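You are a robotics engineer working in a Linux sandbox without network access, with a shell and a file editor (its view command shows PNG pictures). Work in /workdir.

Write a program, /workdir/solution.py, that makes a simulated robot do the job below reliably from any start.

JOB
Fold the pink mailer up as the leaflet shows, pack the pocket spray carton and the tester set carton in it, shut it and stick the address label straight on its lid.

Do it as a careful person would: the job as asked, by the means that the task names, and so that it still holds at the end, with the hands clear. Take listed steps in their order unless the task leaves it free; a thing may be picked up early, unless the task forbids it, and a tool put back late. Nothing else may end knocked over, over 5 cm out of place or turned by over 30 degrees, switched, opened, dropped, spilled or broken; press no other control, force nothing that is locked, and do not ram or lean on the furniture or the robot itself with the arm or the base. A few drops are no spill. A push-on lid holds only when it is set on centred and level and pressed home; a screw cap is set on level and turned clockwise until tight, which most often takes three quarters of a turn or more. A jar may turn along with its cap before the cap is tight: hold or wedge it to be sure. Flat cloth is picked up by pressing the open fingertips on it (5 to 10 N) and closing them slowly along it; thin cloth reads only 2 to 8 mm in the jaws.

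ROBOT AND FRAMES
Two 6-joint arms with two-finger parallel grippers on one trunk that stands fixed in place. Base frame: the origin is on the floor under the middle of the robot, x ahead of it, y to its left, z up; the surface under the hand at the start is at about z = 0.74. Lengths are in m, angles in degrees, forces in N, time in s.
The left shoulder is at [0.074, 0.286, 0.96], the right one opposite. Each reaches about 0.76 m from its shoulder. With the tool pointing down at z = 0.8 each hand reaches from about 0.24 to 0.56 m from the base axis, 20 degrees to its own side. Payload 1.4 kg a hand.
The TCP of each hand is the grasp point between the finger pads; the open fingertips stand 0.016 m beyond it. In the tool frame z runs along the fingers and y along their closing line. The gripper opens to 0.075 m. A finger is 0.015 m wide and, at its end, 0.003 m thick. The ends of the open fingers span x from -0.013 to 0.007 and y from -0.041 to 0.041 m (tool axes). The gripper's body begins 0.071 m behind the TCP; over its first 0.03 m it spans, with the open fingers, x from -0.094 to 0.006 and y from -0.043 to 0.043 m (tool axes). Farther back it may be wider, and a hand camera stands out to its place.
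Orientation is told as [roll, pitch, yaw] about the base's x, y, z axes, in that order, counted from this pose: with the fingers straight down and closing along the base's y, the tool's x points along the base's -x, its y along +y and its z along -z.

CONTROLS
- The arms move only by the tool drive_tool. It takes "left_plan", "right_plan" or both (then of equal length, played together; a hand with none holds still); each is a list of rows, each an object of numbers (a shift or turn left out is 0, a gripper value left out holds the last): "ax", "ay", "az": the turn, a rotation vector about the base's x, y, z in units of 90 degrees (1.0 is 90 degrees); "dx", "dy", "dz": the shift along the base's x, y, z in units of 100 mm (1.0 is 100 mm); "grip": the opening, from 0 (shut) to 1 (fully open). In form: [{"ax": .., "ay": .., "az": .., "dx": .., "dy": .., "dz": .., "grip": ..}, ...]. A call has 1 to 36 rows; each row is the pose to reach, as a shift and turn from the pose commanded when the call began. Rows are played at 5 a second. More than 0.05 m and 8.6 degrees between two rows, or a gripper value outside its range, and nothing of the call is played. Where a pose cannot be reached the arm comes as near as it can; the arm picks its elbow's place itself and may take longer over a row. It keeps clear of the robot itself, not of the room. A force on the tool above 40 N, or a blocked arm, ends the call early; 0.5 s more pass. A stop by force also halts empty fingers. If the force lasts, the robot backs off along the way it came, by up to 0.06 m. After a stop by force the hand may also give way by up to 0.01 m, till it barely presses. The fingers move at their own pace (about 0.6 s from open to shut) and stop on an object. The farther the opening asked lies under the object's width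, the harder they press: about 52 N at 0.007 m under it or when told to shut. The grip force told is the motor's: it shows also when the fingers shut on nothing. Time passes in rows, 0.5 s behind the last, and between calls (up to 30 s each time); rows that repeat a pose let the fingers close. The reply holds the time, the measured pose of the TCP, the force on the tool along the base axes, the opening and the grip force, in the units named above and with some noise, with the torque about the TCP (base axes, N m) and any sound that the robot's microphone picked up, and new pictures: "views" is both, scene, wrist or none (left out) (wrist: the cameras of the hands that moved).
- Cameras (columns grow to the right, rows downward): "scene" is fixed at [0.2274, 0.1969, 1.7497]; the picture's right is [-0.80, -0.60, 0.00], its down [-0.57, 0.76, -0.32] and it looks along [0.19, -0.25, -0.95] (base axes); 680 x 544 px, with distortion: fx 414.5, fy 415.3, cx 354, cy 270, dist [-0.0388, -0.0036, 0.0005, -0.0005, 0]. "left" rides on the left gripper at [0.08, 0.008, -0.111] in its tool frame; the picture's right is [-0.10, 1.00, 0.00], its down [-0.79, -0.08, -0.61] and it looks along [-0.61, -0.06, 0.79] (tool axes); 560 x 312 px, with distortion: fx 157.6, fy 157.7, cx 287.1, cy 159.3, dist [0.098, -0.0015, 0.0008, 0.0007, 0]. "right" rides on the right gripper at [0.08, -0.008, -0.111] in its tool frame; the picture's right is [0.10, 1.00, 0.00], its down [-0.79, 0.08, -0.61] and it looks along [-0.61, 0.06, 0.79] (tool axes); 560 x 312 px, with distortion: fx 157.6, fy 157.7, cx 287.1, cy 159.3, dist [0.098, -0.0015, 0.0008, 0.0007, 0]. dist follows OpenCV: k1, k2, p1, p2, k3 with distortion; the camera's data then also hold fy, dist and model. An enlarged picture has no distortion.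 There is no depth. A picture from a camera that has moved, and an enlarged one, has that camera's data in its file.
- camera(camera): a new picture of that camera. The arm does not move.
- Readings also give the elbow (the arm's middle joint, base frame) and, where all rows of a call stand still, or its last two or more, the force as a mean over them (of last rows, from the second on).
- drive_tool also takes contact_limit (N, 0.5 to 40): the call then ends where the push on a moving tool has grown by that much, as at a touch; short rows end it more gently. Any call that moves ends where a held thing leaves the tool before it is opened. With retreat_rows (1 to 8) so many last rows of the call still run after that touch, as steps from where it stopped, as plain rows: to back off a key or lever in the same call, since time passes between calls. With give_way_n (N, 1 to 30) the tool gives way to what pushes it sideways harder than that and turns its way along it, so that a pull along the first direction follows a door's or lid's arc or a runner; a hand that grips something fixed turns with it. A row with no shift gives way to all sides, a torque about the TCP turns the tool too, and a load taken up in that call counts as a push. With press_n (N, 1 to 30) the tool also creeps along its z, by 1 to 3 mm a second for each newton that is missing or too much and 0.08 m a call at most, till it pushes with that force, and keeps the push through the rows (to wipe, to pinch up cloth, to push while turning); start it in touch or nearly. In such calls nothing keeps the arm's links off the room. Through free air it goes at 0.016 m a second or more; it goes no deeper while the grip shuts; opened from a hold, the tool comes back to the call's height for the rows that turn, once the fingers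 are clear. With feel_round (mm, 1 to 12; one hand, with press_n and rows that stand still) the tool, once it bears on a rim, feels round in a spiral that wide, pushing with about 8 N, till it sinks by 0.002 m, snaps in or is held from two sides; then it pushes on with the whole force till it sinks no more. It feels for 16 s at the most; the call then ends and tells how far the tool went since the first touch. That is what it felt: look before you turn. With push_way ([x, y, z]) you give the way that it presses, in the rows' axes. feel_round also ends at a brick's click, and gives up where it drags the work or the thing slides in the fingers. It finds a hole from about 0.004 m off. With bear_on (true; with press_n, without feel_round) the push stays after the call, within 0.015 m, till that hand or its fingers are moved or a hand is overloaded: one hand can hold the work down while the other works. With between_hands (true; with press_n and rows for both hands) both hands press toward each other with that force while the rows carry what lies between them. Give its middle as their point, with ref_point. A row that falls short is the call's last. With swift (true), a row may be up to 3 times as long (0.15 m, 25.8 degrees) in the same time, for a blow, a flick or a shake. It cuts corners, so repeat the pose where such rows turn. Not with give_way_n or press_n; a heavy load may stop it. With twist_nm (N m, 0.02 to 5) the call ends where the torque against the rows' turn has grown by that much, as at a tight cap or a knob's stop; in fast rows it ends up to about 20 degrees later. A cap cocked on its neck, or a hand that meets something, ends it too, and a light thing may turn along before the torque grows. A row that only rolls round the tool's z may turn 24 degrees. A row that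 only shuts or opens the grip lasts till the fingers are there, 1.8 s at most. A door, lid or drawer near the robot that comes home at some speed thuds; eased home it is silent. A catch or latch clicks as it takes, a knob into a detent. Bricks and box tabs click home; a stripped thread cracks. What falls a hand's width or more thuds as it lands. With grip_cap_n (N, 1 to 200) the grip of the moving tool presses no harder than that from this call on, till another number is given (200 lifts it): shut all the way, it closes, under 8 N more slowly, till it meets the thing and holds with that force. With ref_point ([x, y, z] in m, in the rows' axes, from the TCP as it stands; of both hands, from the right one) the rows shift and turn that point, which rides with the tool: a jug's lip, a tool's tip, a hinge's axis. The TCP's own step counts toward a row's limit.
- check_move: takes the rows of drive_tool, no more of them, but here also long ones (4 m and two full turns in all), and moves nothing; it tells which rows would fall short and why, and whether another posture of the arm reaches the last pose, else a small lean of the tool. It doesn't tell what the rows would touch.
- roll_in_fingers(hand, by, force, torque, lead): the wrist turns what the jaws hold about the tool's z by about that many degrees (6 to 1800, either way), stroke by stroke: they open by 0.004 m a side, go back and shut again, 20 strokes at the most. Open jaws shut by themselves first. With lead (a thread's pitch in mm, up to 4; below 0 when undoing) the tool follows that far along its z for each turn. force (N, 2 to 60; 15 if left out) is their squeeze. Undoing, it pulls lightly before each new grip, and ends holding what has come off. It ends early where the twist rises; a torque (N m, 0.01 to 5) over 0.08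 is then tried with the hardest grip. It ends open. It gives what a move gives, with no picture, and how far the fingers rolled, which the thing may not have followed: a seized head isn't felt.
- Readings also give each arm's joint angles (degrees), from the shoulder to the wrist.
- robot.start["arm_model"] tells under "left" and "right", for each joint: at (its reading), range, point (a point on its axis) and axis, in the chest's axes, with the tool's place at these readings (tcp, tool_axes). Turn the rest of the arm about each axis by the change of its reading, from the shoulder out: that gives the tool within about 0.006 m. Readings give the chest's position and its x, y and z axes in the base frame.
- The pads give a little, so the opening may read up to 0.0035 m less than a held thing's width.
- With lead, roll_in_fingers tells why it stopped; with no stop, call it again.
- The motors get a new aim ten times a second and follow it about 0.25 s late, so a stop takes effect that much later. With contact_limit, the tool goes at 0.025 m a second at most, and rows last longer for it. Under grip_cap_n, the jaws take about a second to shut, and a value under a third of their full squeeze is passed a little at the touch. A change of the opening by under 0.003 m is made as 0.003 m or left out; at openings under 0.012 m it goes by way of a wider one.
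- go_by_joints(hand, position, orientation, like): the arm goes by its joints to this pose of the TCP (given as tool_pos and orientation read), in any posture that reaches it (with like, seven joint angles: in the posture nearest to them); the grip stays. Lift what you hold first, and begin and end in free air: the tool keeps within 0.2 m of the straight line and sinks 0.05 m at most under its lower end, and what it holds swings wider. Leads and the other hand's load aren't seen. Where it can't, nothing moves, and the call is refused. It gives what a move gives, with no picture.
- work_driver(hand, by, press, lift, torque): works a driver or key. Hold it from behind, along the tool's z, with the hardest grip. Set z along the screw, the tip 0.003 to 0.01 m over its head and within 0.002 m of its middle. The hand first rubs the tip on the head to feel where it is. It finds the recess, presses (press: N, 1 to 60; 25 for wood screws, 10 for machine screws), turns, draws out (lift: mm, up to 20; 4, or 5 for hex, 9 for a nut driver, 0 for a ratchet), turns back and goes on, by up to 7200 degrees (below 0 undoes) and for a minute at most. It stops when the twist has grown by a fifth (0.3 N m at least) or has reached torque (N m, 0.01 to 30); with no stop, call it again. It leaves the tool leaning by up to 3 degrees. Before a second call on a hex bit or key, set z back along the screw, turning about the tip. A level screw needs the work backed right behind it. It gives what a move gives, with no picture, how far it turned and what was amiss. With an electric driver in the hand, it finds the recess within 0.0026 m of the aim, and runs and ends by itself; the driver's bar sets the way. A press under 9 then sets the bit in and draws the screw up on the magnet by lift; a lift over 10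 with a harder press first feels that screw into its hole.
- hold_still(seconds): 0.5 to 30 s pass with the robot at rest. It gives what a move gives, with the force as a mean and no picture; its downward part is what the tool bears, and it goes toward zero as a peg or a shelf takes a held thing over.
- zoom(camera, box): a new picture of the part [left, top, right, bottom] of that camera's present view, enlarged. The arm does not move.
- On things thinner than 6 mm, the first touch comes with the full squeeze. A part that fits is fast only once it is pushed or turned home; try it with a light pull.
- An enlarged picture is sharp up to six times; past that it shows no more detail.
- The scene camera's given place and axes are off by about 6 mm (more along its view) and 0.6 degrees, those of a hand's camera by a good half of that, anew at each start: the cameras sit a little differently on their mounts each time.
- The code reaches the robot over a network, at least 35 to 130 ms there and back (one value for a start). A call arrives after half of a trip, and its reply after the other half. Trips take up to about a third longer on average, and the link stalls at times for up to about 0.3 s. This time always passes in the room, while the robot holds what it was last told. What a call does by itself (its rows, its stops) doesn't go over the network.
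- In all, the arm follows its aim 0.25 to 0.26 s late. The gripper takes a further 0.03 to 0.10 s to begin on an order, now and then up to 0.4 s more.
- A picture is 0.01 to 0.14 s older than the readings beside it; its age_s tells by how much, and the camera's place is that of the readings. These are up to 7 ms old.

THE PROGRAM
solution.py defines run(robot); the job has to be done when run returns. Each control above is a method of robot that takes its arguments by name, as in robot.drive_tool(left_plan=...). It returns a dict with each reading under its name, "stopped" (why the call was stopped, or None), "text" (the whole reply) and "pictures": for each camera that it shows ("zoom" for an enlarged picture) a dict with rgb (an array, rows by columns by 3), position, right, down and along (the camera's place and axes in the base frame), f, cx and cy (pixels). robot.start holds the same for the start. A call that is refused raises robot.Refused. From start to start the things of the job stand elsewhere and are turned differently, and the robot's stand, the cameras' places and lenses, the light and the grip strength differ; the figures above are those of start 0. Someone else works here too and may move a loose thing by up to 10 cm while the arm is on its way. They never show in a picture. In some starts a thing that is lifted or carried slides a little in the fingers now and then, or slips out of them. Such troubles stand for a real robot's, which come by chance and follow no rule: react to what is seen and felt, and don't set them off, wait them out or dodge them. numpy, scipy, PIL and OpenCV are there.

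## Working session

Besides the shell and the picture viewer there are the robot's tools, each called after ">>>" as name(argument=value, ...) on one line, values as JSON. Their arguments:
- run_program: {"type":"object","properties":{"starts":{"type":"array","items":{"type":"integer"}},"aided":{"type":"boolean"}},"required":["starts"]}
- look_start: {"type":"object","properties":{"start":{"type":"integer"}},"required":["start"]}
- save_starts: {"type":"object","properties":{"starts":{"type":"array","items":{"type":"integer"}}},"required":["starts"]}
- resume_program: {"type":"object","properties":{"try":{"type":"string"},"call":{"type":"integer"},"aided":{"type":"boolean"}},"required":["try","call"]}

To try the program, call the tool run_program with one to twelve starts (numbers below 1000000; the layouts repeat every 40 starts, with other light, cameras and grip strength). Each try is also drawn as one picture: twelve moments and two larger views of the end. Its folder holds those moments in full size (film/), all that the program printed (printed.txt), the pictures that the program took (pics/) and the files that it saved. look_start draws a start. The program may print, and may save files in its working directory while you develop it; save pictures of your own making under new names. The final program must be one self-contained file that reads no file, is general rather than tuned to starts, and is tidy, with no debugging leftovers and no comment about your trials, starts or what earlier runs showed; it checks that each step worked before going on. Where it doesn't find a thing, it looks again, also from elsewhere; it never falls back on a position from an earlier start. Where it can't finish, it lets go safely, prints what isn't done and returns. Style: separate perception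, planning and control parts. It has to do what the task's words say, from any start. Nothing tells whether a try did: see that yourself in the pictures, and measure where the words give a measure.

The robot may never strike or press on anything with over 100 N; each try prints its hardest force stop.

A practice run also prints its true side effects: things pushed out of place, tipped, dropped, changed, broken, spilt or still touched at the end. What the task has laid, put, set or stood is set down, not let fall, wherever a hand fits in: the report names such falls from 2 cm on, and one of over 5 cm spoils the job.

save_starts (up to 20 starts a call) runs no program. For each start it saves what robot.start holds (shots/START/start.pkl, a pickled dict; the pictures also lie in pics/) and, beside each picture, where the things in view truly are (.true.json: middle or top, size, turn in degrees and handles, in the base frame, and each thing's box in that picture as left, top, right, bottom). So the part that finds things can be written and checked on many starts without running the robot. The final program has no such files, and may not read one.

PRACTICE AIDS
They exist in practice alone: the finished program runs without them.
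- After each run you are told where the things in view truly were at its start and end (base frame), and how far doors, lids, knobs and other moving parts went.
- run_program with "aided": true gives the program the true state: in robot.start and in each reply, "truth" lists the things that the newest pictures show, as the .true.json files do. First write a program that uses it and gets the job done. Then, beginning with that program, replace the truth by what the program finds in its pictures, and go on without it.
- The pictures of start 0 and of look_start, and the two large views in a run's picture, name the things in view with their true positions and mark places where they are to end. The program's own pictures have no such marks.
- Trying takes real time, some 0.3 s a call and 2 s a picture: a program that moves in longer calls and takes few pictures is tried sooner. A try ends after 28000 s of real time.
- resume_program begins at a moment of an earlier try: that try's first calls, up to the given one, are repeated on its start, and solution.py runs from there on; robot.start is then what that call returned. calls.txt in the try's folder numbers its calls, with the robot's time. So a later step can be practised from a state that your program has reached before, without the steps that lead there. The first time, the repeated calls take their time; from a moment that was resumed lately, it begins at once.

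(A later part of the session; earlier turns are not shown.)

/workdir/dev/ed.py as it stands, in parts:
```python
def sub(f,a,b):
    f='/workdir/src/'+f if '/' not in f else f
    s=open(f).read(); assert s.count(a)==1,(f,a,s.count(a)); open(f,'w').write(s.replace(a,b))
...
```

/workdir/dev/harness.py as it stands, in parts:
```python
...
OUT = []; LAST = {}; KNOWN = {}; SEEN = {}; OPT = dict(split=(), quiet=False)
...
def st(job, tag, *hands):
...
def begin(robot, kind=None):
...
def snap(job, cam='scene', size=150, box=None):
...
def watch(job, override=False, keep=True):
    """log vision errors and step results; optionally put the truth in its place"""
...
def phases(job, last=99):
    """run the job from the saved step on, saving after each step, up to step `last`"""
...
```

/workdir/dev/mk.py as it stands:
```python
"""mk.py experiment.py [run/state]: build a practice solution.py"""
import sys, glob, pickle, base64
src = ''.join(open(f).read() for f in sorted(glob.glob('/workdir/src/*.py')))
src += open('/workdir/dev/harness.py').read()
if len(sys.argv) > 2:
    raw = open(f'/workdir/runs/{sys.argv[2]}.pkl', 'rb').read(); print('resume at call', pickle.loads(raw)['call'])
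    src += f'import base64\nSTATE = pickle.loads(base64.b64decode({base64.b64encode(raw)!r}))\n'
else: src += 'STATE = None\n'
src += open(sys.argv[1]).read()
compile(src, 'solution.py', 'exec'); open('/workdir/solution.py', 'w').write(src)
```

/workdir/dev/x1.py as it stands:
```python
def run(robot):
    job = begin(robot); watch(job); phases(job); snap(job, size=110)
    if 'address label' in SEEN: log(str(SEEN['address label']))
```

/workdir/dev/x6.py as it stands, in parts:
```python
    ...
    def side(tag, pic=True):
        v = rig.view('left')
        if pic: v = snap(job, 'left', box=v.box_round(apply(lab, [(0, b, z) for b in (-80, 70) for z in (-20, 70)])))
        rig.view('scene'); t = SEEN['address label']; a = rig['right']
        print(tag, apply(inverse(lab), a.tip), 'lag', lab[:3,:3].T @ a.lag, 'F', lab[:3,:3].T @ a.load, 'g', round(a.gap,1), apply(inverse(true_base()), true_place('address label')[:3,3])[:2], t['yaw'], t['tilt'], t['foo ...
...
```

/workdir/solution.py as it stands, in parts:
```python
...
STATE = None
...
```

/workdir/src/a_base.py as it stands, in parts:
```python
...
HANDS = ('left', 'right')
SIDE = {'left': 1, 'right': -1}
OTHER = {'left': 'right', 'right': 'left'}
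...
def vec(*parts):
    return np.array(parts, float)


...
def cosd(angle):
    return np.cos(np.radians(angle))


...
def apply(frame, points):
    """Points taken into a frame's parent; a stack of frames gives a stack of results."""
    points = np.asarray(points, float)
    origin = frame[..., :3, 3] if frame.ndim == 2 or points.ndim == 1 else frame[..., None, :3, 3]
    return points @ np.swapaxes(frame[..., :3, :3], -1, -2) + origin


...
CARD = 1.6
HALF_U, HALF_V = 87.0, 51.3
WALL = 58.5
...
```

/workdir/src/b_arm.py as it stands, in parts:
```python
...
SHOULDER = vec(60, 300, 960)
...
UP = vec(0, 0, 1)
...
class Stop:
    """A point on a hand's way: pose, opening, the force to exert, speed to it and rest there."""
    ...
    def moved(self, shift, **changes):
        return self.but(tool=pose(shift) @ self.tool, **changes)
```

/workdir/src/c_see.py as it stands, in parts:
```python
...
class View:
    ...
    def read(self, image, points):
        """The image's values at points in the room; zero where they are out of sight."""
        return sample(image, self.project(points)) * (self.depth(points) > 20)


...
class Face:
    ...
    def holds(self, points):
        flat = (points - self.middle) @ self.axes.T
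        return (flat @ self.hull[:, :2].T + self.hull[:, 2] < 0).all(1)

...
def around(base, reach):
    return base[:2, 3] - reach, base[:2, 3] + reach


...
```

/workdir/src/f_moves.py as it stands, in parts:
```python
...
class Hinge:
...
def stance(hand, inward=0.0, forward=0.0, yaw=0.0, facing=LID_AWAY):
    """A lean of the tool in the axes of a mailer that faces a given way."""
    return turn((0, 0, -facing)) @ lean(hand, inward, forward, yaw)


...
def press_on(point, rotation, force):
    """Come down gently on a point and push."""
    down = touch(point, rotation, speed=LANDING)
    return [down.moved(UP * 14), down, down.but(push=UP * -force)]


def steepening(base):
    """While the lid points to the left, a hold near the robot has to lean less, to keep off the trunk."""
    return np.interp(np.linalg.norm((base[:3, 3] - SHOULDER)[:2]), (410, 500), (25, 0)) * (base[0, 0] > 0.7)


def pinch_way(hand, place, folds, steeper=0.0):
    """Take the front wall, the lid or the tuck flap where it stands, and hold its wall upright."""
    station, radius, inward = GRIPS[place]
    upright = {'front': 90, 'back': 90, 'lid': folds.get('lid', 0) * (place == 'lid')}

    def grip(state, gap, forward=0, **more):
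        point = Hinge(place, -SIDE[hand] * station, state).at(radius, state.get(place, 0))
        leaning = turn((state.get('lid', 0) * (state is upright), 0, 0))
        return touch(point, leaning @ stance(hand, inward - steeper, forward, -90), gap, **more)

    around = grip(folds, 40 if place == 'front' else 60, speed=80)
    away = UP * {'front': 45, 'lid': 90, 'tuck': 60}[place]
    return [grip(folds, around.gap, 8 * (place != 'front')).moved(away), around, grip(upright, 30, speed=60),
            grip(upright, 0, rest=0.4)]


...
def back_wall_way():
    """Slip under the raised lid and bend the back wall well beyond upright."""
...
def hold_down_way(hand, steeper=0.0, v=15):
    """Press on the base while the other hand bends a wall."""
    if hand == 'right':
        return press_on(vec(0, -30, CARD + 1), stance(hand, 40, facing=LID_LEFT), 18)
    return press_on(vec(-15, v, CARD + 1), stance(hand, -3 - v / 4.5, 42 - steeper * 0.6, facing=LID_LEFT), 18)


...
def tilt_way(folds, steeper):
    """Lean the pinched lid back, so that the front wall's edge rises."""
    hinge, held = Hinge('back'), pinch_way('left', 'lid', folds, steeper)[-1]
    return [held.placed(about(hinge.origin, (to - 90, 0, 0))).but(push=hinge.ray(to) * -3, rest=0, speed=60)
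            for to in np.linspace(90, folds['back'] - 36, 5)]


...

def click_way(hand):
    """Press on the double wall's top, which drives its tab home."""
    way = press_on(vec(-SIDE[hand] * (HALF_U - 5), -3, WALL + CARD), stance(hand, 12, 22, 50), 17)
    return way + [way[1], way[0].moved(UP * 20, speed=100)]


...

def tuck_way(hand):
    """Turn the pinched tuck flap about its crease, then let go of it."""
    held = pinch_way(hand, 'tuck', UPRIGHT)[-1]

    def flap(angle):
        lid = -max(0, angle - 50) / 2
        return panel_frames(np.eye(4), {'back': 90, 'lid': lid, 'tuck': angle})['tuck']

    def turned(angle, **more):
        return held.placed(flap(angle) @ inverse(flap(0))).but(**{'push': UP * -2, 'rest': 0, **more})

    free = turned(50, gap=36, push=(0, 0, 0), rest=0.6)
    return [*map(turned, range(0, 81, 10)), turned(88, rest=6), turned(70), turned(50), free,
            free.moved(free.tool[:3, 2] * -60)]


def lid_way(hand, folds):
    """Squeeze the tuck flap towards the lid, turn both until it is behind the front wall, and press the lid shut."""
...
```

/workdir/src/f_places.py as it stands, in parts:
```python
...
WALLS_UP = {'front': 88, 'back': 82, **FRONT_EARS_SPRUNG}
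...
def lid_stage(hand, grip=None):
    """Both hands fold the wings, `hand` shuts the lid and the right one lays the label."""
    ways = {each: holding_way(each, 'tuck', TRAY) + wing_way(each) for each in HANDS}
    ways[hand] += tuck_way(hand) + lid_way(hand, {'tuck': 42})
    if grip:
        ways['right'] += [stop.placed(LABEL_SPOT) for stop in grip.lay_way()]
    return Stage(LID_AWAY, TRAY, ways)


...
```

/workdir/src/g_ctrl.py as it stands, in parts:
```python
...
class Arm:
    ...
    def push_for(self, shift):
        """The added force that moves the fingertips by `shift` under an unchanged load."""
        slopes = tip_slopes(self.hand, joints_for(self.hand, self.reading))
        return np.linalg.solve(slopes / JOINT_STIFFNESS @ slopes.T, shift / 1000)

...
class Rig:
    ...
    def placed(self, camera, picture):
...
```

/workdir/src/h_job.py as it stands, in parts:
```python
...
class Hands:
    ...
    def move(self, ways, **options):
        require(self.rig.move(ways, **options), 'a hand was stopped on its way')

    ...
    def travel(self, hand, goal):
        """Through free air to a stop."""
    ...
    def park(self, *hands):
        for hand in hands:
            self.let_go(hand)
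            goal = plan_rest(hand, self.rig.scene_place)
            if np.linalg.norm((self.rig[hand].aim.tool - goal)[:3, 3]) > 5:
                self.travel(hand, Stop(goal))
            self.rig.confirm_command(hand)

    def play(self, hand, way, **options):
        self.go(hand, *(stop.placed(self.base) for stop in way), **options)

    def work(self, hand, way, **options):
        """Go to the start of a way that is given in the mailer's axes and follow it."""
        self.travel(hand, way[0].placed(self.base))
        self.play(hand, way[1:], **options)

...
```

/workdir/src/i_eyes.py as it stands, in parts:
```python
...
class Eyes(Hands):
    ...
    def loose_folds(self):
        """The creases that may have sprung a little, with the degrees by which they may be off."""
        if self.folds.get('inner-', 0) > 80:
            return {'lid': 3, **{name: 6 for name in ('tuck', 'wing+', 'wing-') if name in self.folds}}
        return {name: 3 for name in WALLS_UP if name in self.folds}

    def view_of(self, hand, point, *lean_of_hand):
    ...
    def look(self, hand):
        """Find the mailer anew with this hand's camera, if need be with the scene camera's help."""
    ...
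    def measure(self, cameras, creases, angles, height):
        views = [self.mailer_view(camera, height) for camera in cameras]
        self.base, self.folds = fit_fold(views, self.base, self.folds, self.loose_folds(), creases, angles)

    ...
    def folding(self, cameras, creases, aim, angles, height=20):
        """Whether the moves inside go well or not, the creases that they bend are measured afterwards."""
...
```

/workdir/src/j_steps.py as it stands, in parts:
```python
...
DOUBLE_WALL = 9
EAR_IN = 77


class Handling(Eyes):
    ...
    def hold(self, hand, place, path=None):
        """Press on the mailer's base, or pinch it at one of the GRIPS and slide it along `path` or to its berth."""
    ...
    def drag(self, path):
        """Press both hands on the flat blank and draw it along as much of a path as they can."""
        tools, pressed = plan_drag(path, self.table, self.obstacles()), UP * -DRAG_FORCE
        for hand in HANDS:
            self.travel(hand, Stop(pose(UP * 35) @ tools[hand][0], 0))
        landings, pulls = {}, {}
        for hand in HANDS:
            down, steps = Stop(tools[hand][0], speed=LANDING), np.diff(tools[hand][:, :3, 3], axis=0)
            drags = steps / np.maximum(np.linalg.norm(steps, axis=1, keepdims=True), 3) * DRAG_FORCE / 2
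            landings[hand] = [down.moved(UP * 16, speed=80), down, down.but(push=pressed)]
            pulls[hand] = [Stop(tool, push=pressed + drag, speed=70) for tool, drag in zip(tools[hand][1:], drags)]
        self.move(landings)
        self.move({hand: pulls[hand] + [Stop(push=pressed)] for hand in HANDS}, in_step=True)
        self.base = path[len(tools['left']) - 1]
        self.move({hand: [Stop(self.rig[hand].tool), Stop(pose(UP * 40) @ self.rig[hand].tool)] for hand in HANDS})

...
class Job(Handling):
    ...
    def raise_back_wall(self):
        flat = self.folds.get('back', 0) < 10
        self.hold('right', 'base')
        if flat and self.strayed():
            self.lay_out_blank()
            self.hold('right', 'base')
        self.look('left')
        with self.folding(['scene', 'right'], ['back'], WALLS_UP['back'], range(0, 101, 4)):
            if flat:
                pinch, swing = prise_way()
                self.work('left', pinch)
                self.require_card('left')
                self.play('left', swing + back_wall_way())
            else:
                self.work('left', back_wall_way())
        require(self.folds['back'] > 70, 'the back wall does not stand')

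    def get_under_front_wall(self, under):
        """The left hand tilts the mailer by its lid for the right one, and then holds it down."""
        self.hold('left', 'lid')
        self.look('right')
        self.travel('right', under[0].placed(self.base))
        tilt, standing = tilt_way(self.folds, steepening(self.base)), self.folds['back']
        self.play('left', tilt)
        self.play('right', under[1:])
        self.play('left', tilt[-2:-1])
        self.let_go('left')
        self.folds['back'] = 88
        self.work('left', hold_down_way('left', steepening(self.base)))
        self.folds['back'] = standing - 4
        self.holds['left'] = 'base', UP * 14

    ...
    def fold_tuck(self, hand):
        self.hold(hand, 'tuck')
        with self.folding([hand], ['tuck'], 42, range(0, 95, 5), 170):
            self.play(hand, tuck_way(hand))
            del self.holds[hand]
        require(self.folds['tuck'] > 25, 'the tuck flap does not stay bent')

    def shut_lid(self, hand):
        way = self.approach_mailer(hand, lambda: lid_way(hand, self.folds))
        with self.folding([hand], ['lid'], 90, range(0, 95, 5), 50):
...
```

View /tmp/a.png

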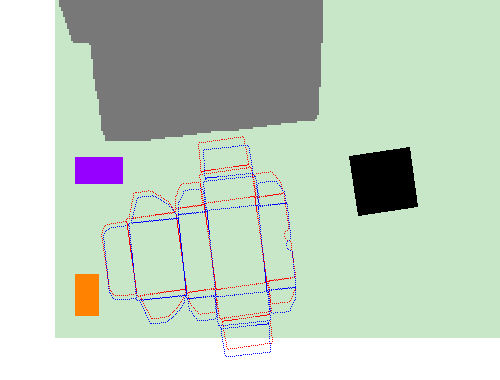

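```bash
cd /workdir && grep -n "push_for\|\.lag\|\.load" src/*.py; cat > /tmp/e.py <<'E'
exec(open('/workdir/dev/ed.py').read())
sub('f_moves.py', """    return np.interp(np.linalg.norm((base[:3, 3] - SHOULDER)[:2]), (410, 500), (25, 0)) * (base[0, 0] > 0.7)
""", """    for_shoulder = np.interp(np.linalg.norm((base[:3, 3] - SHOULDER)[:2]), (410, 500), (25, 0))
    for_stand = np.interp(apply(base, (-45, -HALF_V, 0))[0], (320, 355), (20, 0))
    return max(for_shoulder, for_stand) * (base[0, 0] > 0.7)
""")
sub('f_moves.py', """    around = grip(folds, 40 if place == 'front' else 60, speed=80)
    away = UP * {'front': 45, 'lid': 90, 'tuck': 60}[place]
    return [grip(folds, around.gap, 8 * (place != 'front')).moved(away), around, grip(upright, 30, speed=60),
            grip(upright, 0, rest=0.4)]
""", """    gap, height = {'front': (40, 45), 'lid': (72, 90), 'tuck': (60, 60)}[place]
    overhang = vec(0, cosd(folds['back'] + folds.get('lid', 0)) * 37, 0) * (place == 'lid')
    return [grip(folds, gap, 8 * (place != 'front')).moved(overhang + UP * height),
            grip(folds, gap, speed=80).moved(overhang), grip(upright, 30, speed=60), grip(upright, 0, rest=0.4)]
""")
sub('f_moves.py', """def click_way(hand):
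    \"\"\"Press on the double wall's top, which drives its tab home.\"\"\"
    way = press_on(vec(-SIDE[hand] * (HALF_U - 5), -3, WALL + CARD), stance(hand, 12, 22, 50), 17)
""", """def rim_way(hand, v, force):
    \"\"\"Press on the top of the double wall on this hand's side.\"\"\"
    return press_on(vec(-SIDE[hand] * (HALF_U - 5), v, WALL + CARD), stance(hand, 12, 22, 50), force)


def click_way(hand):
    \"\"\"Drive the double wall's tab home.\"\"\"
    way = rim_way(hand, -3, 17)
""")
sub('f_moves.py', """def tuck_way(hand):
""", """def anchor_way(hand):
    \"\"\"Keep the tray from sliding while the other hand bends the tuck flap.\"\"\"
    above, *down = rim_way(hand, -28, 9)
    return [above.moved(UP * 20), above, *down]


def tuck_way(hand):
""")
sub('f_moves.py', "{'push': UP * -2, 'rest': 0, **more}", "{'push': vec(0, 1.5, -1), 'rest': 0, **more}")
sub('f_places.py', """    ways[hand] += tuck_way(hand) + lid_way(hand, {'tuck': 42})
""", """    ways[hand] += tuck_way(hand) + lid_way(hand, {'tuck': 42})
    ways[OTHER[hand]] += anchor_way(OTHER[hand])
""")
sub('i_eyes.py', """        return {name: 3 for name in WALLS_UP if name in self.folds}
""", """        return {name: 3 for name in (*WALLS_UP, 'lid') if name in self.folds}
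""")
sub('j_steps.py', """                self.play('left', swing + back_wall_way())
""", """                self.folds['lid'] = PRISED_LID
                self.play('left', swing + back_wall_way())
""")
sub('j_steps.py', "EAR_IN = 77\n", "EAR_IN = 77\nPRISED_LID = 4\n")
sub('j_steps.py', """        self.hold('left', 'lid')
        self.look('right')
        self.travel('right', under[0].placed(self.base))
        tilt, standing = tilt_way(self.folds, steepening(self.base)), self.folds['back']
""", """        self.hold('left', 'lid')
        tilt, standing = tilt_way(self.folds, steepening(self.base)), self.folds
        self.folds = {**standing, 'back': 88}
        self.look('right')
        self.travel('right', under[0].placed(self.base))
""")
sub('j_steps.py', """        self.folds['back'] = 88
        self.work('left', hold_down_way('left', steepening(self.base)))
        self.folds['back'] = standing - 4
""", """        self.work('left', hold_down_way('left', steepening(self.base)))
        self.folds = {**standing, 'back': standing['back'] - 6}
""")
sub('j_steps.py', """        self.hold(hand, 'tuck')
        with self.folding([hand], ['tuck'], 42, range(0, 95, 5), 170):
            self.play(hand, tuck_way(hand))
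            del self.holds[hand]
""", """        self.hold(hand, 'tuck')
        with self.folding([hand], ['tuck'], 42, range(0, 95, 5), 170):
            self.work(OTHER[hand], anchor_way(OTHER[hand]))
            self.holds[OTHER[hand]] = 'rim', UP * 30
            self.play(hand, tuck_way(hand))
            del self.holds[hand]
            self.park(OTHER[hand])
""")
sub('j_steps.py', """        self.move({hand: pulls[hand] + [Stop(push=pressed)] for hand in HANDS}, in_step=True)
""", """        self.move(pulls, in_step=True)
        for _ in range(3):
            self.move({hand: [Stop(push=arm.aim.push + arm.push_for(arm.lag * (1, 1, 0)), rest=0.4)]
                       for hand, arm in self.rig.arms.items()})
        self.move({hand: [Stop(push=pressed)] for hand in HANDS})
""")
E
python /tmp/e.py; cat > dev/x2.py <<'E'
def run(robot):
    job = begin(robot); watch(job); OPT['stop'] = True
    hand = 'left'
    job.hold(hand, 'tuck'); st(job, 'held', hand)
    job.work('right', anchor_way('right')); job.holds['right'] = 'rim', UP * 30; st(job, 'anchor', 'right')
    for k, s in enumerate(tuck_way(hand)):
        job.play(hand, [s])
        if k in (4, 8, 9, 11, 13): st(job, str(k), hand)
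        if k in (9,): snap(job, size=110)
    del job.holds[hand]; job.park('right'); job.folds['tuck'] = 42; job.measure([hand], ['tuck'], range(0, 95, 5), 170); print(OUT)
    job.done = 19; STATE['job']['done'] = 19; phases(job)
E
python dev/mk.py dev/x2.py 134_start6/s18
```

```text
src/g_ctrl.py:93:    def push_for(self, shift):
resume at call 490
```

>>> resume_program(try="134_start6", call=490, aided=true)

```text
start 6: the program ran to its end; ended at 1112 s after 95 calls; force stops 0; side effects: none; picture: runs/137_start6/film.png
truly, at the start (base frame, m): pink mailer middle [0.34, 0.003, 0.741], turned -76.0 degrees; pocket spray carton middle [0.274, 0.252, 0.749], turned 51.0 degrees; pink mailer inside top [0.344, 0.004, 0.743], turned -76.0 degrees; tester set carton middle [0.448, 0.224, 0.748], turned 4.0 degrees; address label middle [0.449, -0.347, 0.815], turned -73.0 degrees; pink mailer left wall top middle [0.305, 0.147, 0.741], turned to 0.0 degrees (shut 90.0, open 0.0); pink mailer left inner wall middle [0.297, 0.177, 0.741], turned to 0.0 degrees (shut 90.0, open 0.0); pink mailer left outer wall middle [0.312, 0.116, 0.741], turned to -0.0 degrees (shut 90.0, open 0.0); pink mailer left front ear middle [0.238, 0.087, 0.741], turned to -0.0 degrees (shut 90.0, open 0.0); pink mailer left back ear middle [0.391, 0.125, 0.741], turned to 0.0 degrees (shut 90.0, open 0.0); pink mailer right front ear middle [0.289, -0.12, 0.741], turned to 0.0 degrees (shut 90.0, open 0.0); pink mailer front wall middle [0.263, -0.017, 0.741], turned to 0.0 degrees (shut 90.0, open 0.0); pink mailer left lid wing middle [0.472, 0.137, 0.741], turned to 0.0 degrees (shut 90.0, open 0.0); pink mailer right outer wall middle [0.368, -0.111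, 0.741], turned to 0.0 degrees (shut 90.0, open 0.0); pink mailer back wall middle [0.419, 0.022, 0.741], turned to -0.0 degrees (shut 90.0, open 0.0); pink mailer right wall top middle [0.376, -0.142, 0.741], turned to -0.0 degrees (shut 90.0, open 0.0)
truly, at the end (base frame, m): pink mailer middle [0.382, -0.044, 0.741], turned -93.0 degrees; pocket spray carton middle [0.382, -0.045, 0.751], turned -91.0 degrees; tester set carton middle [0.375, -0.043, 0.769], turned -92.0 degrees; address label middle [0.386, -0.066, 0.799], turned -94.0 degrees; label feeder middle [0.49, -0.335, 0.777], turned -73.0 degrees; pink mailer right wall top middle [0.378, -0.129, 0.8], turned to 91.5 degrees (shut 90.0, open 0.0); pink mailer right front ear middle [0.349, -0.127, 0.769], turned to 89.4 degrees (shut 90.0, open 0.0); pink mailer right outer wall middle [0.378, -0.131, 0.771], turned to 89.5 degrees (shut 90.0, open 0.0); pink mailer right inner wall middle [0.378, -0.125, 0.771], turned to 87.8 degrees (shut 90.0, open 0.0); pink mailer right lid wing middle [0.379, -0.118, 0.776], turned to 98.9 degrees (shut 90.0, open 0.0); pink mailer right back ear middle [0.407, -0.13, 0.769], turned to 89.5 degrees (shut 90.0, open 0.0)
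truly, parts that move: pink mailer left wall top turns from 90 (shut) to 0 (open) degrees: 0 at the start, 0 to 83.3 on the way, 83.3 at the end; pink mailer left inner wall turns from 90 (shut) to 0 (open) degrees: 0 at the start, 0 to 95.9 on the way, 95.9 at the end; pink mailer left outer wall turns from 90 (shut) to 0 (open) degrees: -0 at the start, -0 to 89.6 on the way, 89.6 at the end; pink mailer left front ear turns from 90 (shut) to 0 (open) degrees: -0 at the start, -0 to -0 on the way, -0 at the end; pink mailer left back ear turns from 90 (shut) to 0 (open) degrees: 0 at the start, 0 to 0 on the way, 0 at the end; pink mailer right front ear turns from 90 (shut) to 0 (open) degrees: 0 at the start, 0 to 90.1 on the way, 89.4 at the end; pink mailer front wall turns from 90 (shut) to 0 (open) degrees: 0 at the start, 0 to 89.6 on the way, 89.4 at the end; pink mailer left lid wing turns from 90 (shut) to 0 (open) degrees: 0 at the start, 0 to 101.6 on the way, 101.3 at the end
held: l[-40 53 169] lag[-3 -1 0] F[0 0 -5] g2 box[-4 4 0]y0 
anchor: r[82 -27 60] lag[0 -1 0] F[1 -1 -8] g0 box[-4 4 0]y0 i+=92 t+=88
4: l[-37 48 169] lag[-1 -3 -2] F[-1 -1 0] g2 box[-4 4 1]y-1 T=37
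8: l[-36 73 164] lag[-2 -5 -4] F[-2 -3 0] g2 box[-3 5 2]y-1t1 B=88 i+=88 L=-10 t+=92 T=79
9: l[-36 80 161] lag[-2 -5 -4] F[-2 -3 0] g2 box[-3 5 1]y-1t1 L=-14 T=87
11: l[-37 51 168] lag[-1 -7 -2] F[-2 -3 1] g2 box[-3 5 1]y-1 L=0 T=52
13: l[-63 4 199] lag[-5 -1 0] F[-2 -2 1] g36 box[-3 5 0]y0 B=89 T=50
['m<-2,1,-0 T50/50>']
END t=1112 i-96 t-83 sp(1,0,2)z11 te(-1,-7,1)z29 la(22,5,-1)z59
```

```bash
cd /workdir && sed -i "s/\['tuck'\], 42, range/['tuck'], 48, range/" src/j_steps.py && sed -i "s/lid_way(hand, {'tuck': 42})/lid_way(hand, {'tuck': 48})/" src/f_places.py && python dev/mk.py dev/x1.py
```

```text
(no output)
```

>>> run_program(starts=[1,14,16,17,18,19], aided=true)

```text
start 1: the program ran to its end; ended at 1164 s after 547 calls; force stops 0; side effects: none; picture: runs/138_start1/film.png
truly, at the start (base frame, m): pink mailer middle [0.49, -0.077, 0.741], turned -66.0 degrees; pocket spray carton middle [0.435, 0.255, 0.749], turned 137.0 degrees; pink mailer inside top [0.493, -0.076, 0.742], turned -66.0 degrees; tester set carton middle [0.613, 0.194, 0.748], turned -76.0 degrees; address label middle [0.49, -0.405, 0.815], turned -56.0 degrees; pink mailer front wall middle [0.417, -0.11, 0.741], turned to 0.0 degrees (shut 90.0, open 0.0); pink mailer right front ear middle [0.462, -0.207, 0.741], turned to -0.0 degrees (shut 90.0, open 0.0); pink mailer left front ear middle [0.374, -0.013, 0.741], turned to -0.0 degrees (shut 90.0, open 0.0); pink mailer right outer wall middle [0.538, -0.183, 0.741], turned to -0.0 degrees (shut 90.0, open 0.0); pink mailer right wall top middle [0.551, -0.213, 0.741], turned to -0.0 degrees (shut 90.0, open 0.0); pink mailer right inner wall middle [0.564, -0.241, 0.741], turned to -0.0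 degrees (shut 90.0, open 0.0); label feeder middle [0.526, -0.381, 0.777], turned -56.0 degrees; pink mailer left outer wall middle [0.442, 0.029, 0.741], turned to -0.0 degrees (shut 90.0, open 0.0); pink mailer right back ear middle [0.606, -0.142, 0.741], turned to 0.0 degrees (shut 90.0, open 0.0); pink mailer back wall middle [0.563, -0.044, 0.741], turned to -0.0 degrees (shut 90.0, open 0.0); pink mailer left wall top middle [0.429, 0.058, 0.741], turned to -0.0 degrees (shut 90.0, open 0.0)
truly, at the end (base frame, m): pink mailer middle [0.398, -0.087, 0.741], turned -89.0 degrees; pink mailer inside top [0.402, -0.087, 0.742], turned -89.0 degrees; address label middle [0.404, -0.104, 0.799], turned -88.0 degrees; label feeder middle [0.526, -0.381, 0.777], turned -56.0 degrees; pink mailer right wall top middle [0.399, -0.171, 0.8], turned to 93.7 degrees (shut 90.0, open 0.0); pink mailer right front ear middle [0.37, -0.172, 0.769], turned to 89.4 degrees (shut 90.0, open 0.0); pink mailer right outer wall middle [0.399, -0.174, 0.771], turned to 89.5 degrees (shut 90.0, open 0.0); pink mailer right inner wall middle [0.399, -0.168, 0.771], turned to 85.6 degrees (shut 90.0, open 0.0); pink mailer right lid wing middle [0.399, -0.16, 0.776], turned to 101.3 degrees (shut 90.0, open 0.0); pink mailer lid middle [0.398, -0.087, 0.798], turned to 91.5 degrees (shut 90.0, open 0.0); pink mailer front wall middle [0.346, -0.088, 0.77], turned to 89.4 degrees (shut 90.0, open 0.0); pink mailer tuck flap middle [0.349, -0.088, 0.769], turned to 88.1 degrees (shut 90.0, open 0.0)
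truly, parts that move: pink mailer front wall turns from 90 (shut) to 0 (open) degrees: 0 at the start, 0 to 148.1 on the way, 89.4 at the end; pink mailer right front ear turns from 90 (shut) to 0 (open) degrees: -0 at the start, -27.7 to 139.4 on the way, 89.4 at the end; pink mailer left front ear turns from 90 (shut) to 0 (open) degrees: -0 at the start, -27.7 to 138.3 on the way, 89.4 at the end; pink mailer right outer wall turns from 90 (shut) to 0 (open) degrees: -0 at the start, -0 to 89.8 on the way, 89.5 at the end; pink mailer right wall top turns from 90 (shut) to 0 (open) degrees: -0 at the start, -0 to 94.6 on the way, 93.7 at the end; pink mailer right inner wall turns from 90 (shut) to 0 (open) degrees: -0 at the start, -0 to 108.5 on the way, 85.6 at the end; pink mailer left outer wall turns from 90 (shut) to 0 (open) degrees: -0 at the start, -0.5 to 89.9 on the way, 89.5 at the end; pink mailer right back ear turns from 90 (shut) to 0 (open) degrees: 0 at the start, -2.3 to 148.1 on the way, 89.5 at the end
END t=1164 i+86 sp(-1,-2,180)z11 te(-2,-5,-0)z29 la(17,6,1)z59

start 14: the program ran to its end; ended at 1215 s after 608 calls; force stops 0; side effects: none; picture: runs/138_start14/film.png
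truly, at the start (base frame, m): pink mailer middle [0.334, 0.058, 0.741], turned -158.0 degrees; pocket spray carton middle [0.261, 0.303, 0.749], turned -180.0 degrees; pink mailer inside top [0.336, 0.055, 0.742], turned -158.0 degrees; tester set carton middle [0.401, 0.308, 0.748], turned 153.0 degrees; address label middle [0.448, -0.277, 0.815], turned -82.0 degrees; pink mailer right back ear middle [0.265, -0.054, 0.741], turned to 0.0 degrees (shut 90.0, open 0.0); pink mailer right lid wing middle [0.302, -0.127, 0.741], turned to 0.0 degrees (shut 90.0, open 0.0); pink mailer back wall middle [0.364, -0.016, 0.741], turned to -0.0 degrees (shut 90.0, open 0.0); pink mailer left front ear middle [0.404, 0.171, 0.741], turned to -0.0 degrees (shut 90.0, open 0.0); pink mailer lid middle [0.393, -0.09, 0.741], turned to -0.0 degrees (shut 90.0, open 0.0); pink mailer front wall middle [0.304, 0.133, 0.741], turned to 0.0 degrees (shut 90.0, open 0.0); pink mailer right outer wall middle [0.226, 0.015, 0.741], turned to -0.0 degrees (shut 90.0, open 0.0); pink mailer tuck flap middle [0.422, -0.16, 0.741], turned to -0.0 degrees (shut 90.0, open 0.0); pink mailer right wall top middle [0.196, 0.003, 0.741], turned to -0.0 degrees (shut 90.0, open 0.0); pink mailer left outer wall middle [0.442, 0.102, 0.741], turned to -0.0 degrees (shut 90.0, open 0.0); pink mailer left wall top middle [0.472, 0.114, 0.741], turned to -0.0 degrees (shut 90.0, open 0.0)
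truly, at the end (base frame, m): pink mailer middle [0.394, -0.009, 0.741], turned -92.0 degrees; address label middle [0.394, -0.029, 0.799], turned -92.0 degrees; label feeder middle [0.491, -0.271, 0.777], turned -82.0 degrees
truly, parts that move: pink mailer right back ear turns from 90 (shut) to 0 (open) degrees: 0 at the start, -2.7 to 151 on the way, 89.4 at the end; pink mailer right lid wing turns from 90 (shut) to 0 (open) degrees: 0 at the start, 0 to 155.8 on the way, 92.2 at the end; pink mailer back wall turns from 90 (shut) to 0 (open) degrees: -0 at the start, -0.2 to 137.1 on the way, 91.1 at the end; pink mailer left front ear turns from 90 (shut) to 0 (open) degrees: -0 at the start, -14 to 138.3 on the way, 89.4 at the end; pink mailer lid turns from 90 (shut) to 0 (open) degrees: -0 at the start, -11.9 to 91.5 on the way, 91.4 at the end; pink mailer front wall turns from 90 (shut) to 0 (open) degrees: 0 at the start, 0 to 143 on the way, 89.4 at the end; pink mailer right outer wall turns from 90 (shut) to 0 (open) degrees: -0 at the start, -0 to 90.4 on the way, 89.5 at the end; pink mailer tuck flap turns from 90 (shut) to 0 (open) degrees: -0 at the start, -3.4 to 115.2 on the way, 88.1 at the end
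FAIL roll_side_wall l: a side wall does not stay up l<-0,-2,-1 L22/7 B78/89 fe-90/82 F100/90> m<-0,0,-0 L20/7 B78/88 F100/90 o-50/51> fe-=87 i-=55 o-=51 t-=54 w-=2
END t=1215  sp(-4,-4,180)z11 te(1,-7,-179)z29 la(20,1,-0)z59

start 16: the program ran to its end; ended at 1147 s after 581 calls; force stops 0; side effects: none; picture: runs/138_start16/film.png
truly, at the start (base frame, m): pink mailer middle [0.407, -0.042, 0.741], turned -108.0 degrees; pocket spray carton middle [0.441, 0.219, 0.749], turned 39.0 degrees; pink mailer inside top [0.411, -0.043, 0.742], turned -108.0 degrees; tester set carton middle [0.56, 0.308, 0.748], turned -55.0 degrees; address label middle [0.454, -0.326, 0.815], turned -105.0 degrees; pink mailer right front ear middle [0.299, -0.119, 0.741], turned to -0.0 degrees (shut 90.0, open 0.0); pink mailer front wall middle [0.331, -0.017, 0.741], turned to 0.0 degrees (shut 90.0, open 0.0); pink mailer right outer wall middle [0.371, -0.152, 0.741], turned to -0.0 degrees (shut 90.0, open 0.0); pink mailer right wall top middle [0.362, -0.183, 0.741], turned to -0.0 degrees (shut 90.0, open 0.0); pink mailer right inner wall middle [0.352, -0.213, 0.741], turned to -0.0 degrees (shut 90.0, open 0.0); pink mailer right back ear middle [0.45, -0.167, 0.741], turned to 0.0 degrees (shut 90.0, open 0.0); pink mailer back wall middle [0.484, -0.066, 0.741], turned to -0.0 degrees (shut 90.0, open 0.0); pink mailer left front ear middle [0.365, 0.084, 0.741], turned to -0.0 degrees (shut 90.0, open 0.0); pink mailer left outer wall middle [0.443, 0.069, 0.741], turned to -0.0 degrees (shut 90.0, open 0.0); pink mailer right lid wing middle [0.529, -0.185, 0.741], turned to 0.0 degrees (shut 90.0, open 0.0); pink mailer left wall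 top middle [0.453, 0.1, 0.741], turned to -0.0 degrees (shut 90.0, open 0.0)
truly, at the end (base frame, m): pink mailer middle [0.396, 0.002, 0.741], turned -91.0 degrees; address label middle [0.397, -0.018, 0.799], turned -91.0 degrees; label feeder middle [0.495, -0.337, 0.777], turned -105.0 degrees; pink mailer left wall top middle [0.398, 0.086, 0.8], turned to 85.2 degrees (shut 90.0, open 0.0)
truly, parts that move: pink mailer right front ear turns from 90 (shut) to 0 (open) degrees: -0 at the start, -21.2 to 142.1 on the way, 89.4 at the end; pink mailer front wall turns from 90 (shut) to 0 (open) degrees: 0 at the start, 0 to 145.3 on the way, 89.4 at the end; pink mailer right outer wall turns from 90 (shut) to 0 (open) degrees: -0 at the start, -0.1 to 90.4 on the way, 89.5 at the end; pink mailer right wall top turns from 90 (shut) to 0 (open) degrees: -0 at the start, -0 to 92.9 on the way, 92.7 at the end; pink mailer right inner wall turns from 90 (shut) to 0 (open) degrees: -0 at the start, -0 to 110.3 on the way, 86.6 at the end; pink mailer right back ear turns from 90 (shut) to 0 (open) degrees: 0 at the start, -6.3 to 145.9 on the way, 89.5 at the end; pink mailer back wall turns from 90 (shut) to 0 (open) degrees: -0 at the start, -0.1 to 139.1 on the way, 91 at the end; pink mailer left front ear turns from 90 (shut) to 0 (open) degrees: -0 at the start, -21.2 to 140 on the way, 89.4 at the end
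FAIL put_aside spray: the spray carton slipped from the fingers la<5,-6,-0> sp<-1,-1,-0> te<-0,-1,-0> la<5,-6,-0> sp<-0,4,-1> MOVED sp<-2,3,-1> !!STOP@49(stopped in row 5 (left hand): the held thing left the tool; the comman) 
END t=1147 t-85 sp(-3,-3,1)z11 te(-2,-7,1)z29 la(20,1,-0)z59

start 17: the program ran to its end; ended at 998 s after 530 calls; force stops 2, the hardest at 40 N; side effects: none; picture: runs/138_start17/film.png
truly, at the start (base frame, m): pink mailer middle [0.33, -0.009, 0.741], turned -153.0 degrees; pocket spray carton middle [0.281, 0.172, 0.749], turned 77.0 degrees; pink mailer inside top [0.332, -0.013, 0.742], turned -153.0 degrees; tester set carton middle [0.472, 0.195, 0.748], turned 159.0 degrees; address label middle [0.412, -0.329, 0.815], turned -128.0 degrees; pink mailer right back ear middle [0.271, -0.128, 0.741], turned to 0.0 degrees (shut 90.0, open 0.0); pink mailer right lid wing middle [0.315, -0.197, 0.741], turned to 0.0 degrees (shut 90.0, open 0.0); pink mailer back wall middle [0.367, -0.081, 0.741], turned to -0.0 degrees (shut 90.0, open 0.0); pink mailer lid middle [0.403, -0.151, 0.741], turned to -0.0 degrees (shut 90.0, open 0.0); pink mailer right outer wall middle [0.226, -0.062, 0.741], turned to -0.0 degrees (shut 90.0, open 0.0); pink mailer front wall middle [0.294, 0.062, 0.741], turned to 0.0 degrees (shut 90.0, open 0.0); pink mailer left front ear middle [0.389, 0.11, 0.741], turned to -0.0 degrees (shut 90.0, open 0.0); pink mailer right wall top middle [0.198, -0.076, 0.741], turned to -0.0 degrees (shut 90.0, open 0.0); pink mailer right inner wall middle [0.17, -0.091, 0.741], turned to -0.0 degrees (shut 90.0, open 0.0); pink mailer tuck flap middle [0.437, -0.219, 0.741], turned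 to -0.0 degrees (shut 90.0, open 0.0); pink mailer right front ear middle [0.2, 0.013, 0.741], turned to -0.0 degrees (shut 90.0, open 0.0)
truly, at the end (base frame, m): pink mailer middle [0.352, 0.078, 0.741], turned -76.0 degrees; pocket spray carton middle [0.588, 0.245, 0.749], turned 149.0 degrees; pink mailer inside top [0.356, 0.079, 0.742], turned -76.0 degrees; tester set carton middle [0.446, 0.266, 0.748], turned 179.0 degrees; address label middle [0.412, -0.329, 0.815], turned -128.0 degrees; label feeder middle [0.446, -0.356, 0.777], turned -128.0 degrees; pink mailer left lid wing middle [0.389, 0.189, 0.85], turned to 0.3 degrees (shut 90.0, open 0.0); pink mailer left inner wall middle [0.309, 0.252, 0.742], turned to -0.1 degrees (shut 90.0, open 0.0); pink mailer left wall top middle [0.316, 0.222, 0.741], turned to 0.2 degrees (shut 90.0, open 0.0); pink mailer left back ear middle [0.38, 0.194, 0.769], turned to -0.7 degrees (shut 90.0, open 0.0); pink mailer left outer wall middle [0.324, 0.191, 0.741], turned to 0.1 degrees (shut 90.0, open 0.0); pink mailer left front ear middle [0.273, 0.168, 0.769], turned to -3.7 degrees (shut 90.0, open 0.0); pink mailer tuck flap middle [0.417, 0.094, 0.925], turned to 0.2 degrees (shut 90.0, open 0.0); pink mailer lid middle [0.412, 0.093, 0.849], turned to 3.7 degrees (shut 90.0, open 0.0); pink mailer back wall middle [0.405, 0.091, 0.77], turned to 82.4 degrees (shut 90.0, open 0.0)
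truly, parts that move: pink mailer right back ear turns from 90 (shut) to 0 (open) degrees: 0 at the start, -9.4 to 140.2 on the way, 82.8 at the end; pink mailer right lid wing turns from 90 (shut) to 0 (open) degrees: 0 at the start, -1.3 to 0.8 on the way, -1.2 at the end; pink mailer back wall turns from 90 (shut) to 0 (open) degrees: -0 at the start, -0.1 to 140.7 on the way, 82.4 at the end; pink mailer lid turns from 90 (shut) to 0 (open) degrees: -0 at the start, -7.4 to 19 on the way, 3.7 at the end; pink mailer right outer wall turns from 90 (shut) to 0 (open) degrees: -0 at the start, -0.1 to 90.5 on the way, 51.8 at the end; pink mailer front wall turns from 90 (shut) to 0 (open) degrees: 0 at the start, 0 to 143.4 on the way, 85.7 at the end; pink mailer left front ear turns from 90 (shut) to 0 (open) degrees: -0 at the start, -14.9 to 0.9 on the way, -3.7 at the end; pink mailer right wall top turns from 90 (shut) to 0 (open) degrees: -0 at the start, -0 to 58.7 on the way, 25.8 at the end
FAIL raise_back_wall: the back wall does not stand r<-5,1,0> l<-2,-0,0> !!STOP@180(stopped in row 12 (left hand): the force on the tool passed its limit ) CLEAR@180(a hand was stopped on its way) m<0,-0,0 B4/-0> L=8
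FAIL raise_back_wall: the back wall does not stand CLEAR@196(the back wall does not stand) r<-4,1,-0> l<-2,-1,-0> !!STOP@217(stopped in row 13 (left hand): the force on the tool passed its limit ) CLEAR@217(a hand was stopped on its way) m<0,-0,0 B5/-0> L=10
FAIL fold_ears r: a back ear does not stay in l<-2,-4,-0> r<-3,-0,-0> m<-3,-0,-0 fe+85/86> l<-2,-4,-0> MOVED l<-2,-4,-0> r<-3,-0,-0 L-8/3> m<-3,-2,-1 L-13/3 be+70/83> B=88 be+=83 fe+=86 L=3
FAIL roll_side_wall r: a side wall does not stay up r<-3,-0,-1 L-9/3> m<-2,-0,-1 L-5/8 o+50/51 t+50/34 i+50/71> B=75 F=80 i+=71 L=8 o+=51 t+=34
FAIL roll_side_wall r: a side wall does not stay up CLEAR@440(a side wall does not stay up) l<-1,-5,-1 t+50/34 i+50/71> MOVED l<-3,-6,-1 t+50/34 i+50/71> r<-2,-1,-1 t+50/34 i+50/71> !!STOP@472(stopped in row 29 (right hand): the held thing left the tool; the comm) m<-3,2,-1 L-2/19 o+50/52 t+50/26 i+50/73> F=83 L=19 t+=26
FAIL roll_side_wall r: a side wall does not stay up CLEAR@483(a side wall does not stay up) l<-1,-5,-0 t+50/26 i+50/72> r<-2,-0,-1 t+50/26 i+50/72> !!STOP@508(stopped in row 30 (right hand): the held thing left the tool; the comm) m<-2,2,-1 o+50/52 t+50/26 i+50/74> B=84 F=86 i+=74 L=9
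GAVE UP in step 8: a side wall does not stay up
END t=997 B82 be+83 be--1 F86 fe+86 fe--4 i+74 i--0 L4 o+52 o-0 t+26 t-0 T0 sp(-105,269,-135)z9 te(-160,137,-105)z8 la(409,-40,-52)z75

start 18: the program ran to its end; ended at 613 s after 277 calls; force stops 0; side effects: none; picture: runs/138_start18/film.png
truly, at the start (base frame, m): pink mailer middle [0.431, 0.048, 0.741], turned -116.0 degrees; pocket spray carton middle [0.38, 0.272, 0.749], turned -138.0 degrees; pink mailer inside top [0.434, 0.047, 0.742], turned -116.0 degrees; tester set carton middle [0.62, 0.22, 0.748], turned 113.0 degrees; address label middle [0.298, -0.241, 0.815], turned -87.0 degrees; pink mailer right inner wall middle [0.351, -0.113, 0.741], turned to -0.0 degrees (shut 90.0, open 0.0); pink mailer right wall top middle [0.365, -0.085, 0.741], turned to -0.0 degrees (shut 90.0, open 0.0); pink mailer right outer wall middle [0.379, -0.056, 0.741], turned to -0.0 degrees (shut 90.0, open 0.0); label feeder middle [0.341, -0.239, 0.777], turned -87.0 degrees; pink mailer right front ear middle [0.313, -0.012, 0.741], turned to -0.0 degrees (shut 90.0, open 0.0); pink mailer left front ear middle [0.407, 0.179, 0.741], turned to -0.0 degrees (shut 90.0, open 0.0); pink mailer right back ear middle [0.454, -0.082, 0.741], turned to 0.0 degrees (shut 90.0, open 0.0); pink mailer front wall middle [0.359, 0.084, 0.741], turned to 0.0 degrees (shut 90.0, open 0.0); pink mailer left outer wall middle [0.482, 0.153, 0.741], turned to -0.0 degrees (shut 90.0, open 0.0); pink mailer left wall top middle [0.497, 0.182, 0.741], turned to -0.0 degrees (shut 90.0, open 0.0); pink mailer left inner wall middle [0.511, 0.21, 0.741], turned to -0.0 degrees (shut 90.0, open 0.0)
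truly, at the end (base frame, m): pink mailer middle [0.481, -0.054, 0.741], turned 0.0 degrees; pocket spray carton middle [0.38, 0.272, 0.749], turned -138.0 degrees; pink mailer inside top [0.481, -0.05, 0.742], turned 0.0 degrees; tester set carton middle [0.62, 0.22, 0.748], turned 113.0 degrees; address label middle [0.298, -0.241, 0.815], turned -87.0 degrees; label feeder middle [0.341, -0.239, 0.777], turned -87.0 degrees; pink mailer left front ear middle [0.374, -0.132, 0.742], turned to 0.7 degrees (shut 90.0, open 0.0); pink mailer front wall middle [0.48, -0.134, 0.741], turned to 0.0 degrees (shut 90.0, open 0.0)
truly, parts that move: pink mailer right inner wall turns from 90 (shut) to 0 (open) degrees: -0 at the start, -0 to 0.5 on the way, 0.2 at the end; pink mailer right wall top turns from 90 (shut) to 0 (open) degrees: -0 at the start, -0.4 to 0.5 on the way, 0.2 at the end; pink mailer right outer wall turns from 90 (shut) to 0 (open) degrees: -0 at the start, -0.1 to 0.4 on the way, 0.2 at the end; pink mailer right front ear turns from 90 (shut) to 0 (open) degrees: -0 at the start, -0 to 0.3 on the way, 0.2 at the end; pink mailer left front ear turns from 90 (shut) to 0 (open) degrees: -0 at the start, -0 to 0.8 on the way, 0.7 at the end; pink mailer right back ear turns from 90 (shut) to 0 (open) degrees: 0 at the start, -4.3 to 0.2 on the way, -1 at the end; pink mailer front wall turns from 90 (shut) to 0 (open) degrees: 0 at the start, -0.8 to 1.3 on the way, 0 at the end; pink mailer left outer wall turns from 90 (shut) to 0 (open) degrees: -0 at the start, -0 to 0.4 on the way, 0.2 at the end
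FAIL raise_front_wall: the front wall does not stand l<1,1,-1> r<-2,-4,-0> m<-0,0,0 fe--9/0 F-3/0> B=62
FAIL raise_front_wall: the front wall does not stand CLEAR@182(the front wall does not stand) l<1,1,0> r<-1,-6,-0> m<0,0,-0 fe--10/1 F4/0> B=55
FAIL raise_front_wall: the front wall does not stand CLEAR@225(the front wall does not stand) l<2,1,-0> r<-2,-4,-0> m<0,0,-1 fe--10/1 F-1/0> B=53
GAVE UP in step 5: the front wall does not stand
END t=613 B53 be+-1 be--1 F0 fe+0 fe-1 i+0 i--0 L6 o+0 o-0 t+0 t--0 T0 sp(-101,326,-138)z9 te(139,274,113)z8 la(-183,-187,-87)z75

start 19: the program ran to its end; ended at 626 s after 323 calls; force stops 0; side effects: none; picture: runs/138_start19/film.png
truly, at the start (base frame, m): pink mailer middle [0.458, 0.041, 0.741], turned -121.0 degrees; pocket spray carton middle [0.377, 0.347, 0.749], turned 168.0 degrees; pink mailer inside top [0.461, 0.039, 0.742], turned -121.0 degrees; tester set carton middle [0.584, 0.355, 0.748], turned -75.0 degrees; address label middle [0.38, -0.255, 0.815], turned -87.0 degrees; pink mailer right front ear middle [0.335, -0.01, 0.741], turned to -0.0 degrees (shut 90.0, open 0.0); pink mailer right inner wall middle [0.365, -0.113, 0.741], turned to -0.0 degrees (shut 90.0, open 0.0); pink mailer right wall top middle [0.381, -0.087, 0.741], turned to -0.0 degrees (shut 90.0, open 0.0); pink mailer right outer wall middle [0.398, -0.059, 0.741], turned to -0.0 degrees (shut 90.0, open 0.0); pink mailer front wall middle [0.389, 0.082, 0.741], turned to 0.0 degrees (shut 90.0, open 0.0); pink mailer right back ear middle [0.47, -0.091, 0.741], turned to 0.0 degrees (shut 90.0, open 0.0); label feeder middle [0.423, -0.253, 0.777], turned -87.0 degrees; pink mailer left front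 ear middle [0.445, 0.173, 0.741], turned to -0.0 degrees (shut 90.0, open 0.0); pink mailer back wall middle [0.527, -0.001, 0.741], turned to -0.0 degrees (shut 90.0, open 0.0); pink mailer right lid wing middle [0.544, -0.126, 0.741], turned to 0.0 degrees (shut 90.0, open 0.0); pink mailer left outer wall middle [0.517, 0.141, 0.741], turned to -0.0 degrees (shut 90.0, open 0.0)
truly, at the end (base frame, m): pink mailer middle [0.544, 0.368, 0.756], turned -93.0 degrees; pocket spray carton middle [0.508, 0.206, 0.756], turned 80.0 degrees; pink mailer inside top [0.547, 0.368, 0.758], turned -93.0 degrees; address label middle [0.38, -0.255, 0.815], turned -87.0 degrees; pink mailer left front ear middle [0.471, 0.48, 0.751], turned to 0.7 degrees (shut 90.0, open 0.0); pink mailer front wall middle [0.464, 0.373, 0.747], turned to 1.0 degrees (shut 90.0, open 0.0); label feeder middle [0.423, -0.253, 0.777], turned -87.0 degrees; pink mailer left lid wing middle [0.604, 0.46, 0.872], turned to 0.0 degrees (shut 90.0, open 0.0); pink mailer tuck flap middle [0.606, 0.359, 0.934], turned to -60.0 degrees (shut 90.0, open 0.0); pink mailer left outer wall middle [0.55, 0.485, 0.76], turned to -0.9 degrees (shut 90.0, open 0.0); pink mailer left wall top middle [0.552, 0.517, 0.761], turned to 12.8 degrees (shut 90.0, open 0.0); pink mailer left inner wall middle [0.553, 0.547, 0.769], turned to 0.8 degrees (shut 90.0, open 0.0); pink mailer lid middle [0.598, 0.361, 0.868], turned to 28.1 degrees (shut 90.0, open 0.0); pink mailer right front ear middle [0.459, 0.267, 0.744], turned to 1.2 degrees (shut 90.0, open 0.0); pink mailer left back ear middle [0.608, 0.47, 0.793], turned to -0.9 degrees (shut 90.0, open 0.0); pink mailer back wall middle [0.602, 0.364,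 0.791], turned to 67.8 degrees (shut 90.0, open 0.0)
truly, parts that move: pink mailer right front ear turns from 90 (shut) to 0 (open) degrees: -0 at the start, -0 to 1.9 on the way, 1.2 at the end; pink mailer right inner wall turns from 90 (shut) to 0 (open) degrees: -0 at the start, -0 to 2.6 on the way, 0 at the end; pink mailer right wall top turns from 90 (shut) to 0 (open) degrees: -0 at the start, -0.4 to 3 on the way, -0 at the end; pink mailer right outer wall turns from 90 (shut) to 0 (open) degrees: -0 at the start, -4.7 to 2.7 on the way, -1.2 at the end; pink mailer front wall turns from 90 (shut) to 0 (open) degrees: 0 at the start, 0 to 1.2 on the way, 1 at the end; pink mailer right back ear turns from 90 (shut) to 0 (open) degrees: 0 at the start, -3.1 to 0.2 on the way, -1 at the end; pink mailer left front ear turns from 90 (shut) to 0 (open) degrees: -0 at the start, -0 to 1 on the way, 0.7 at the end; pink mailer back wall turns from 90 (shut) to 0 (open) degrees: -0 at the start, -0.1 to 142.7 on the way, 67.8 at the end
FAIL lay_out_blank: a hand was stopped on its way la<-0,-9,-0> sp<-0,-1,0> te<0,0,1> la<-0,-9,-0> !!STOP@41(stopped in row 3 (right hand): the arm was blocked (hand on something ) 
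FAIL bring l front: the mailer is not where it was LOST 
FAIL bring l front: the orange thing is nowhere to be seen CLEAR@251(the mailer is not where it was) B=68 L=28 T=-60
FAIL bring l front: the orange thing is nowhere to be seen CLEAR@285(the orange thing is nowhere to be seen) 
GAVE UP in step 6: the orange thing is nowhere to be seen
END t=625 B68 be+-1 be--1 F1 fe+1 fe-1 i+0 i-1 L28 o+-1 o--1 t+-0 t-13 T-60 sp(164,-27,173)z16 te(14,42,15)z8 la(631,-131,6)z75
```

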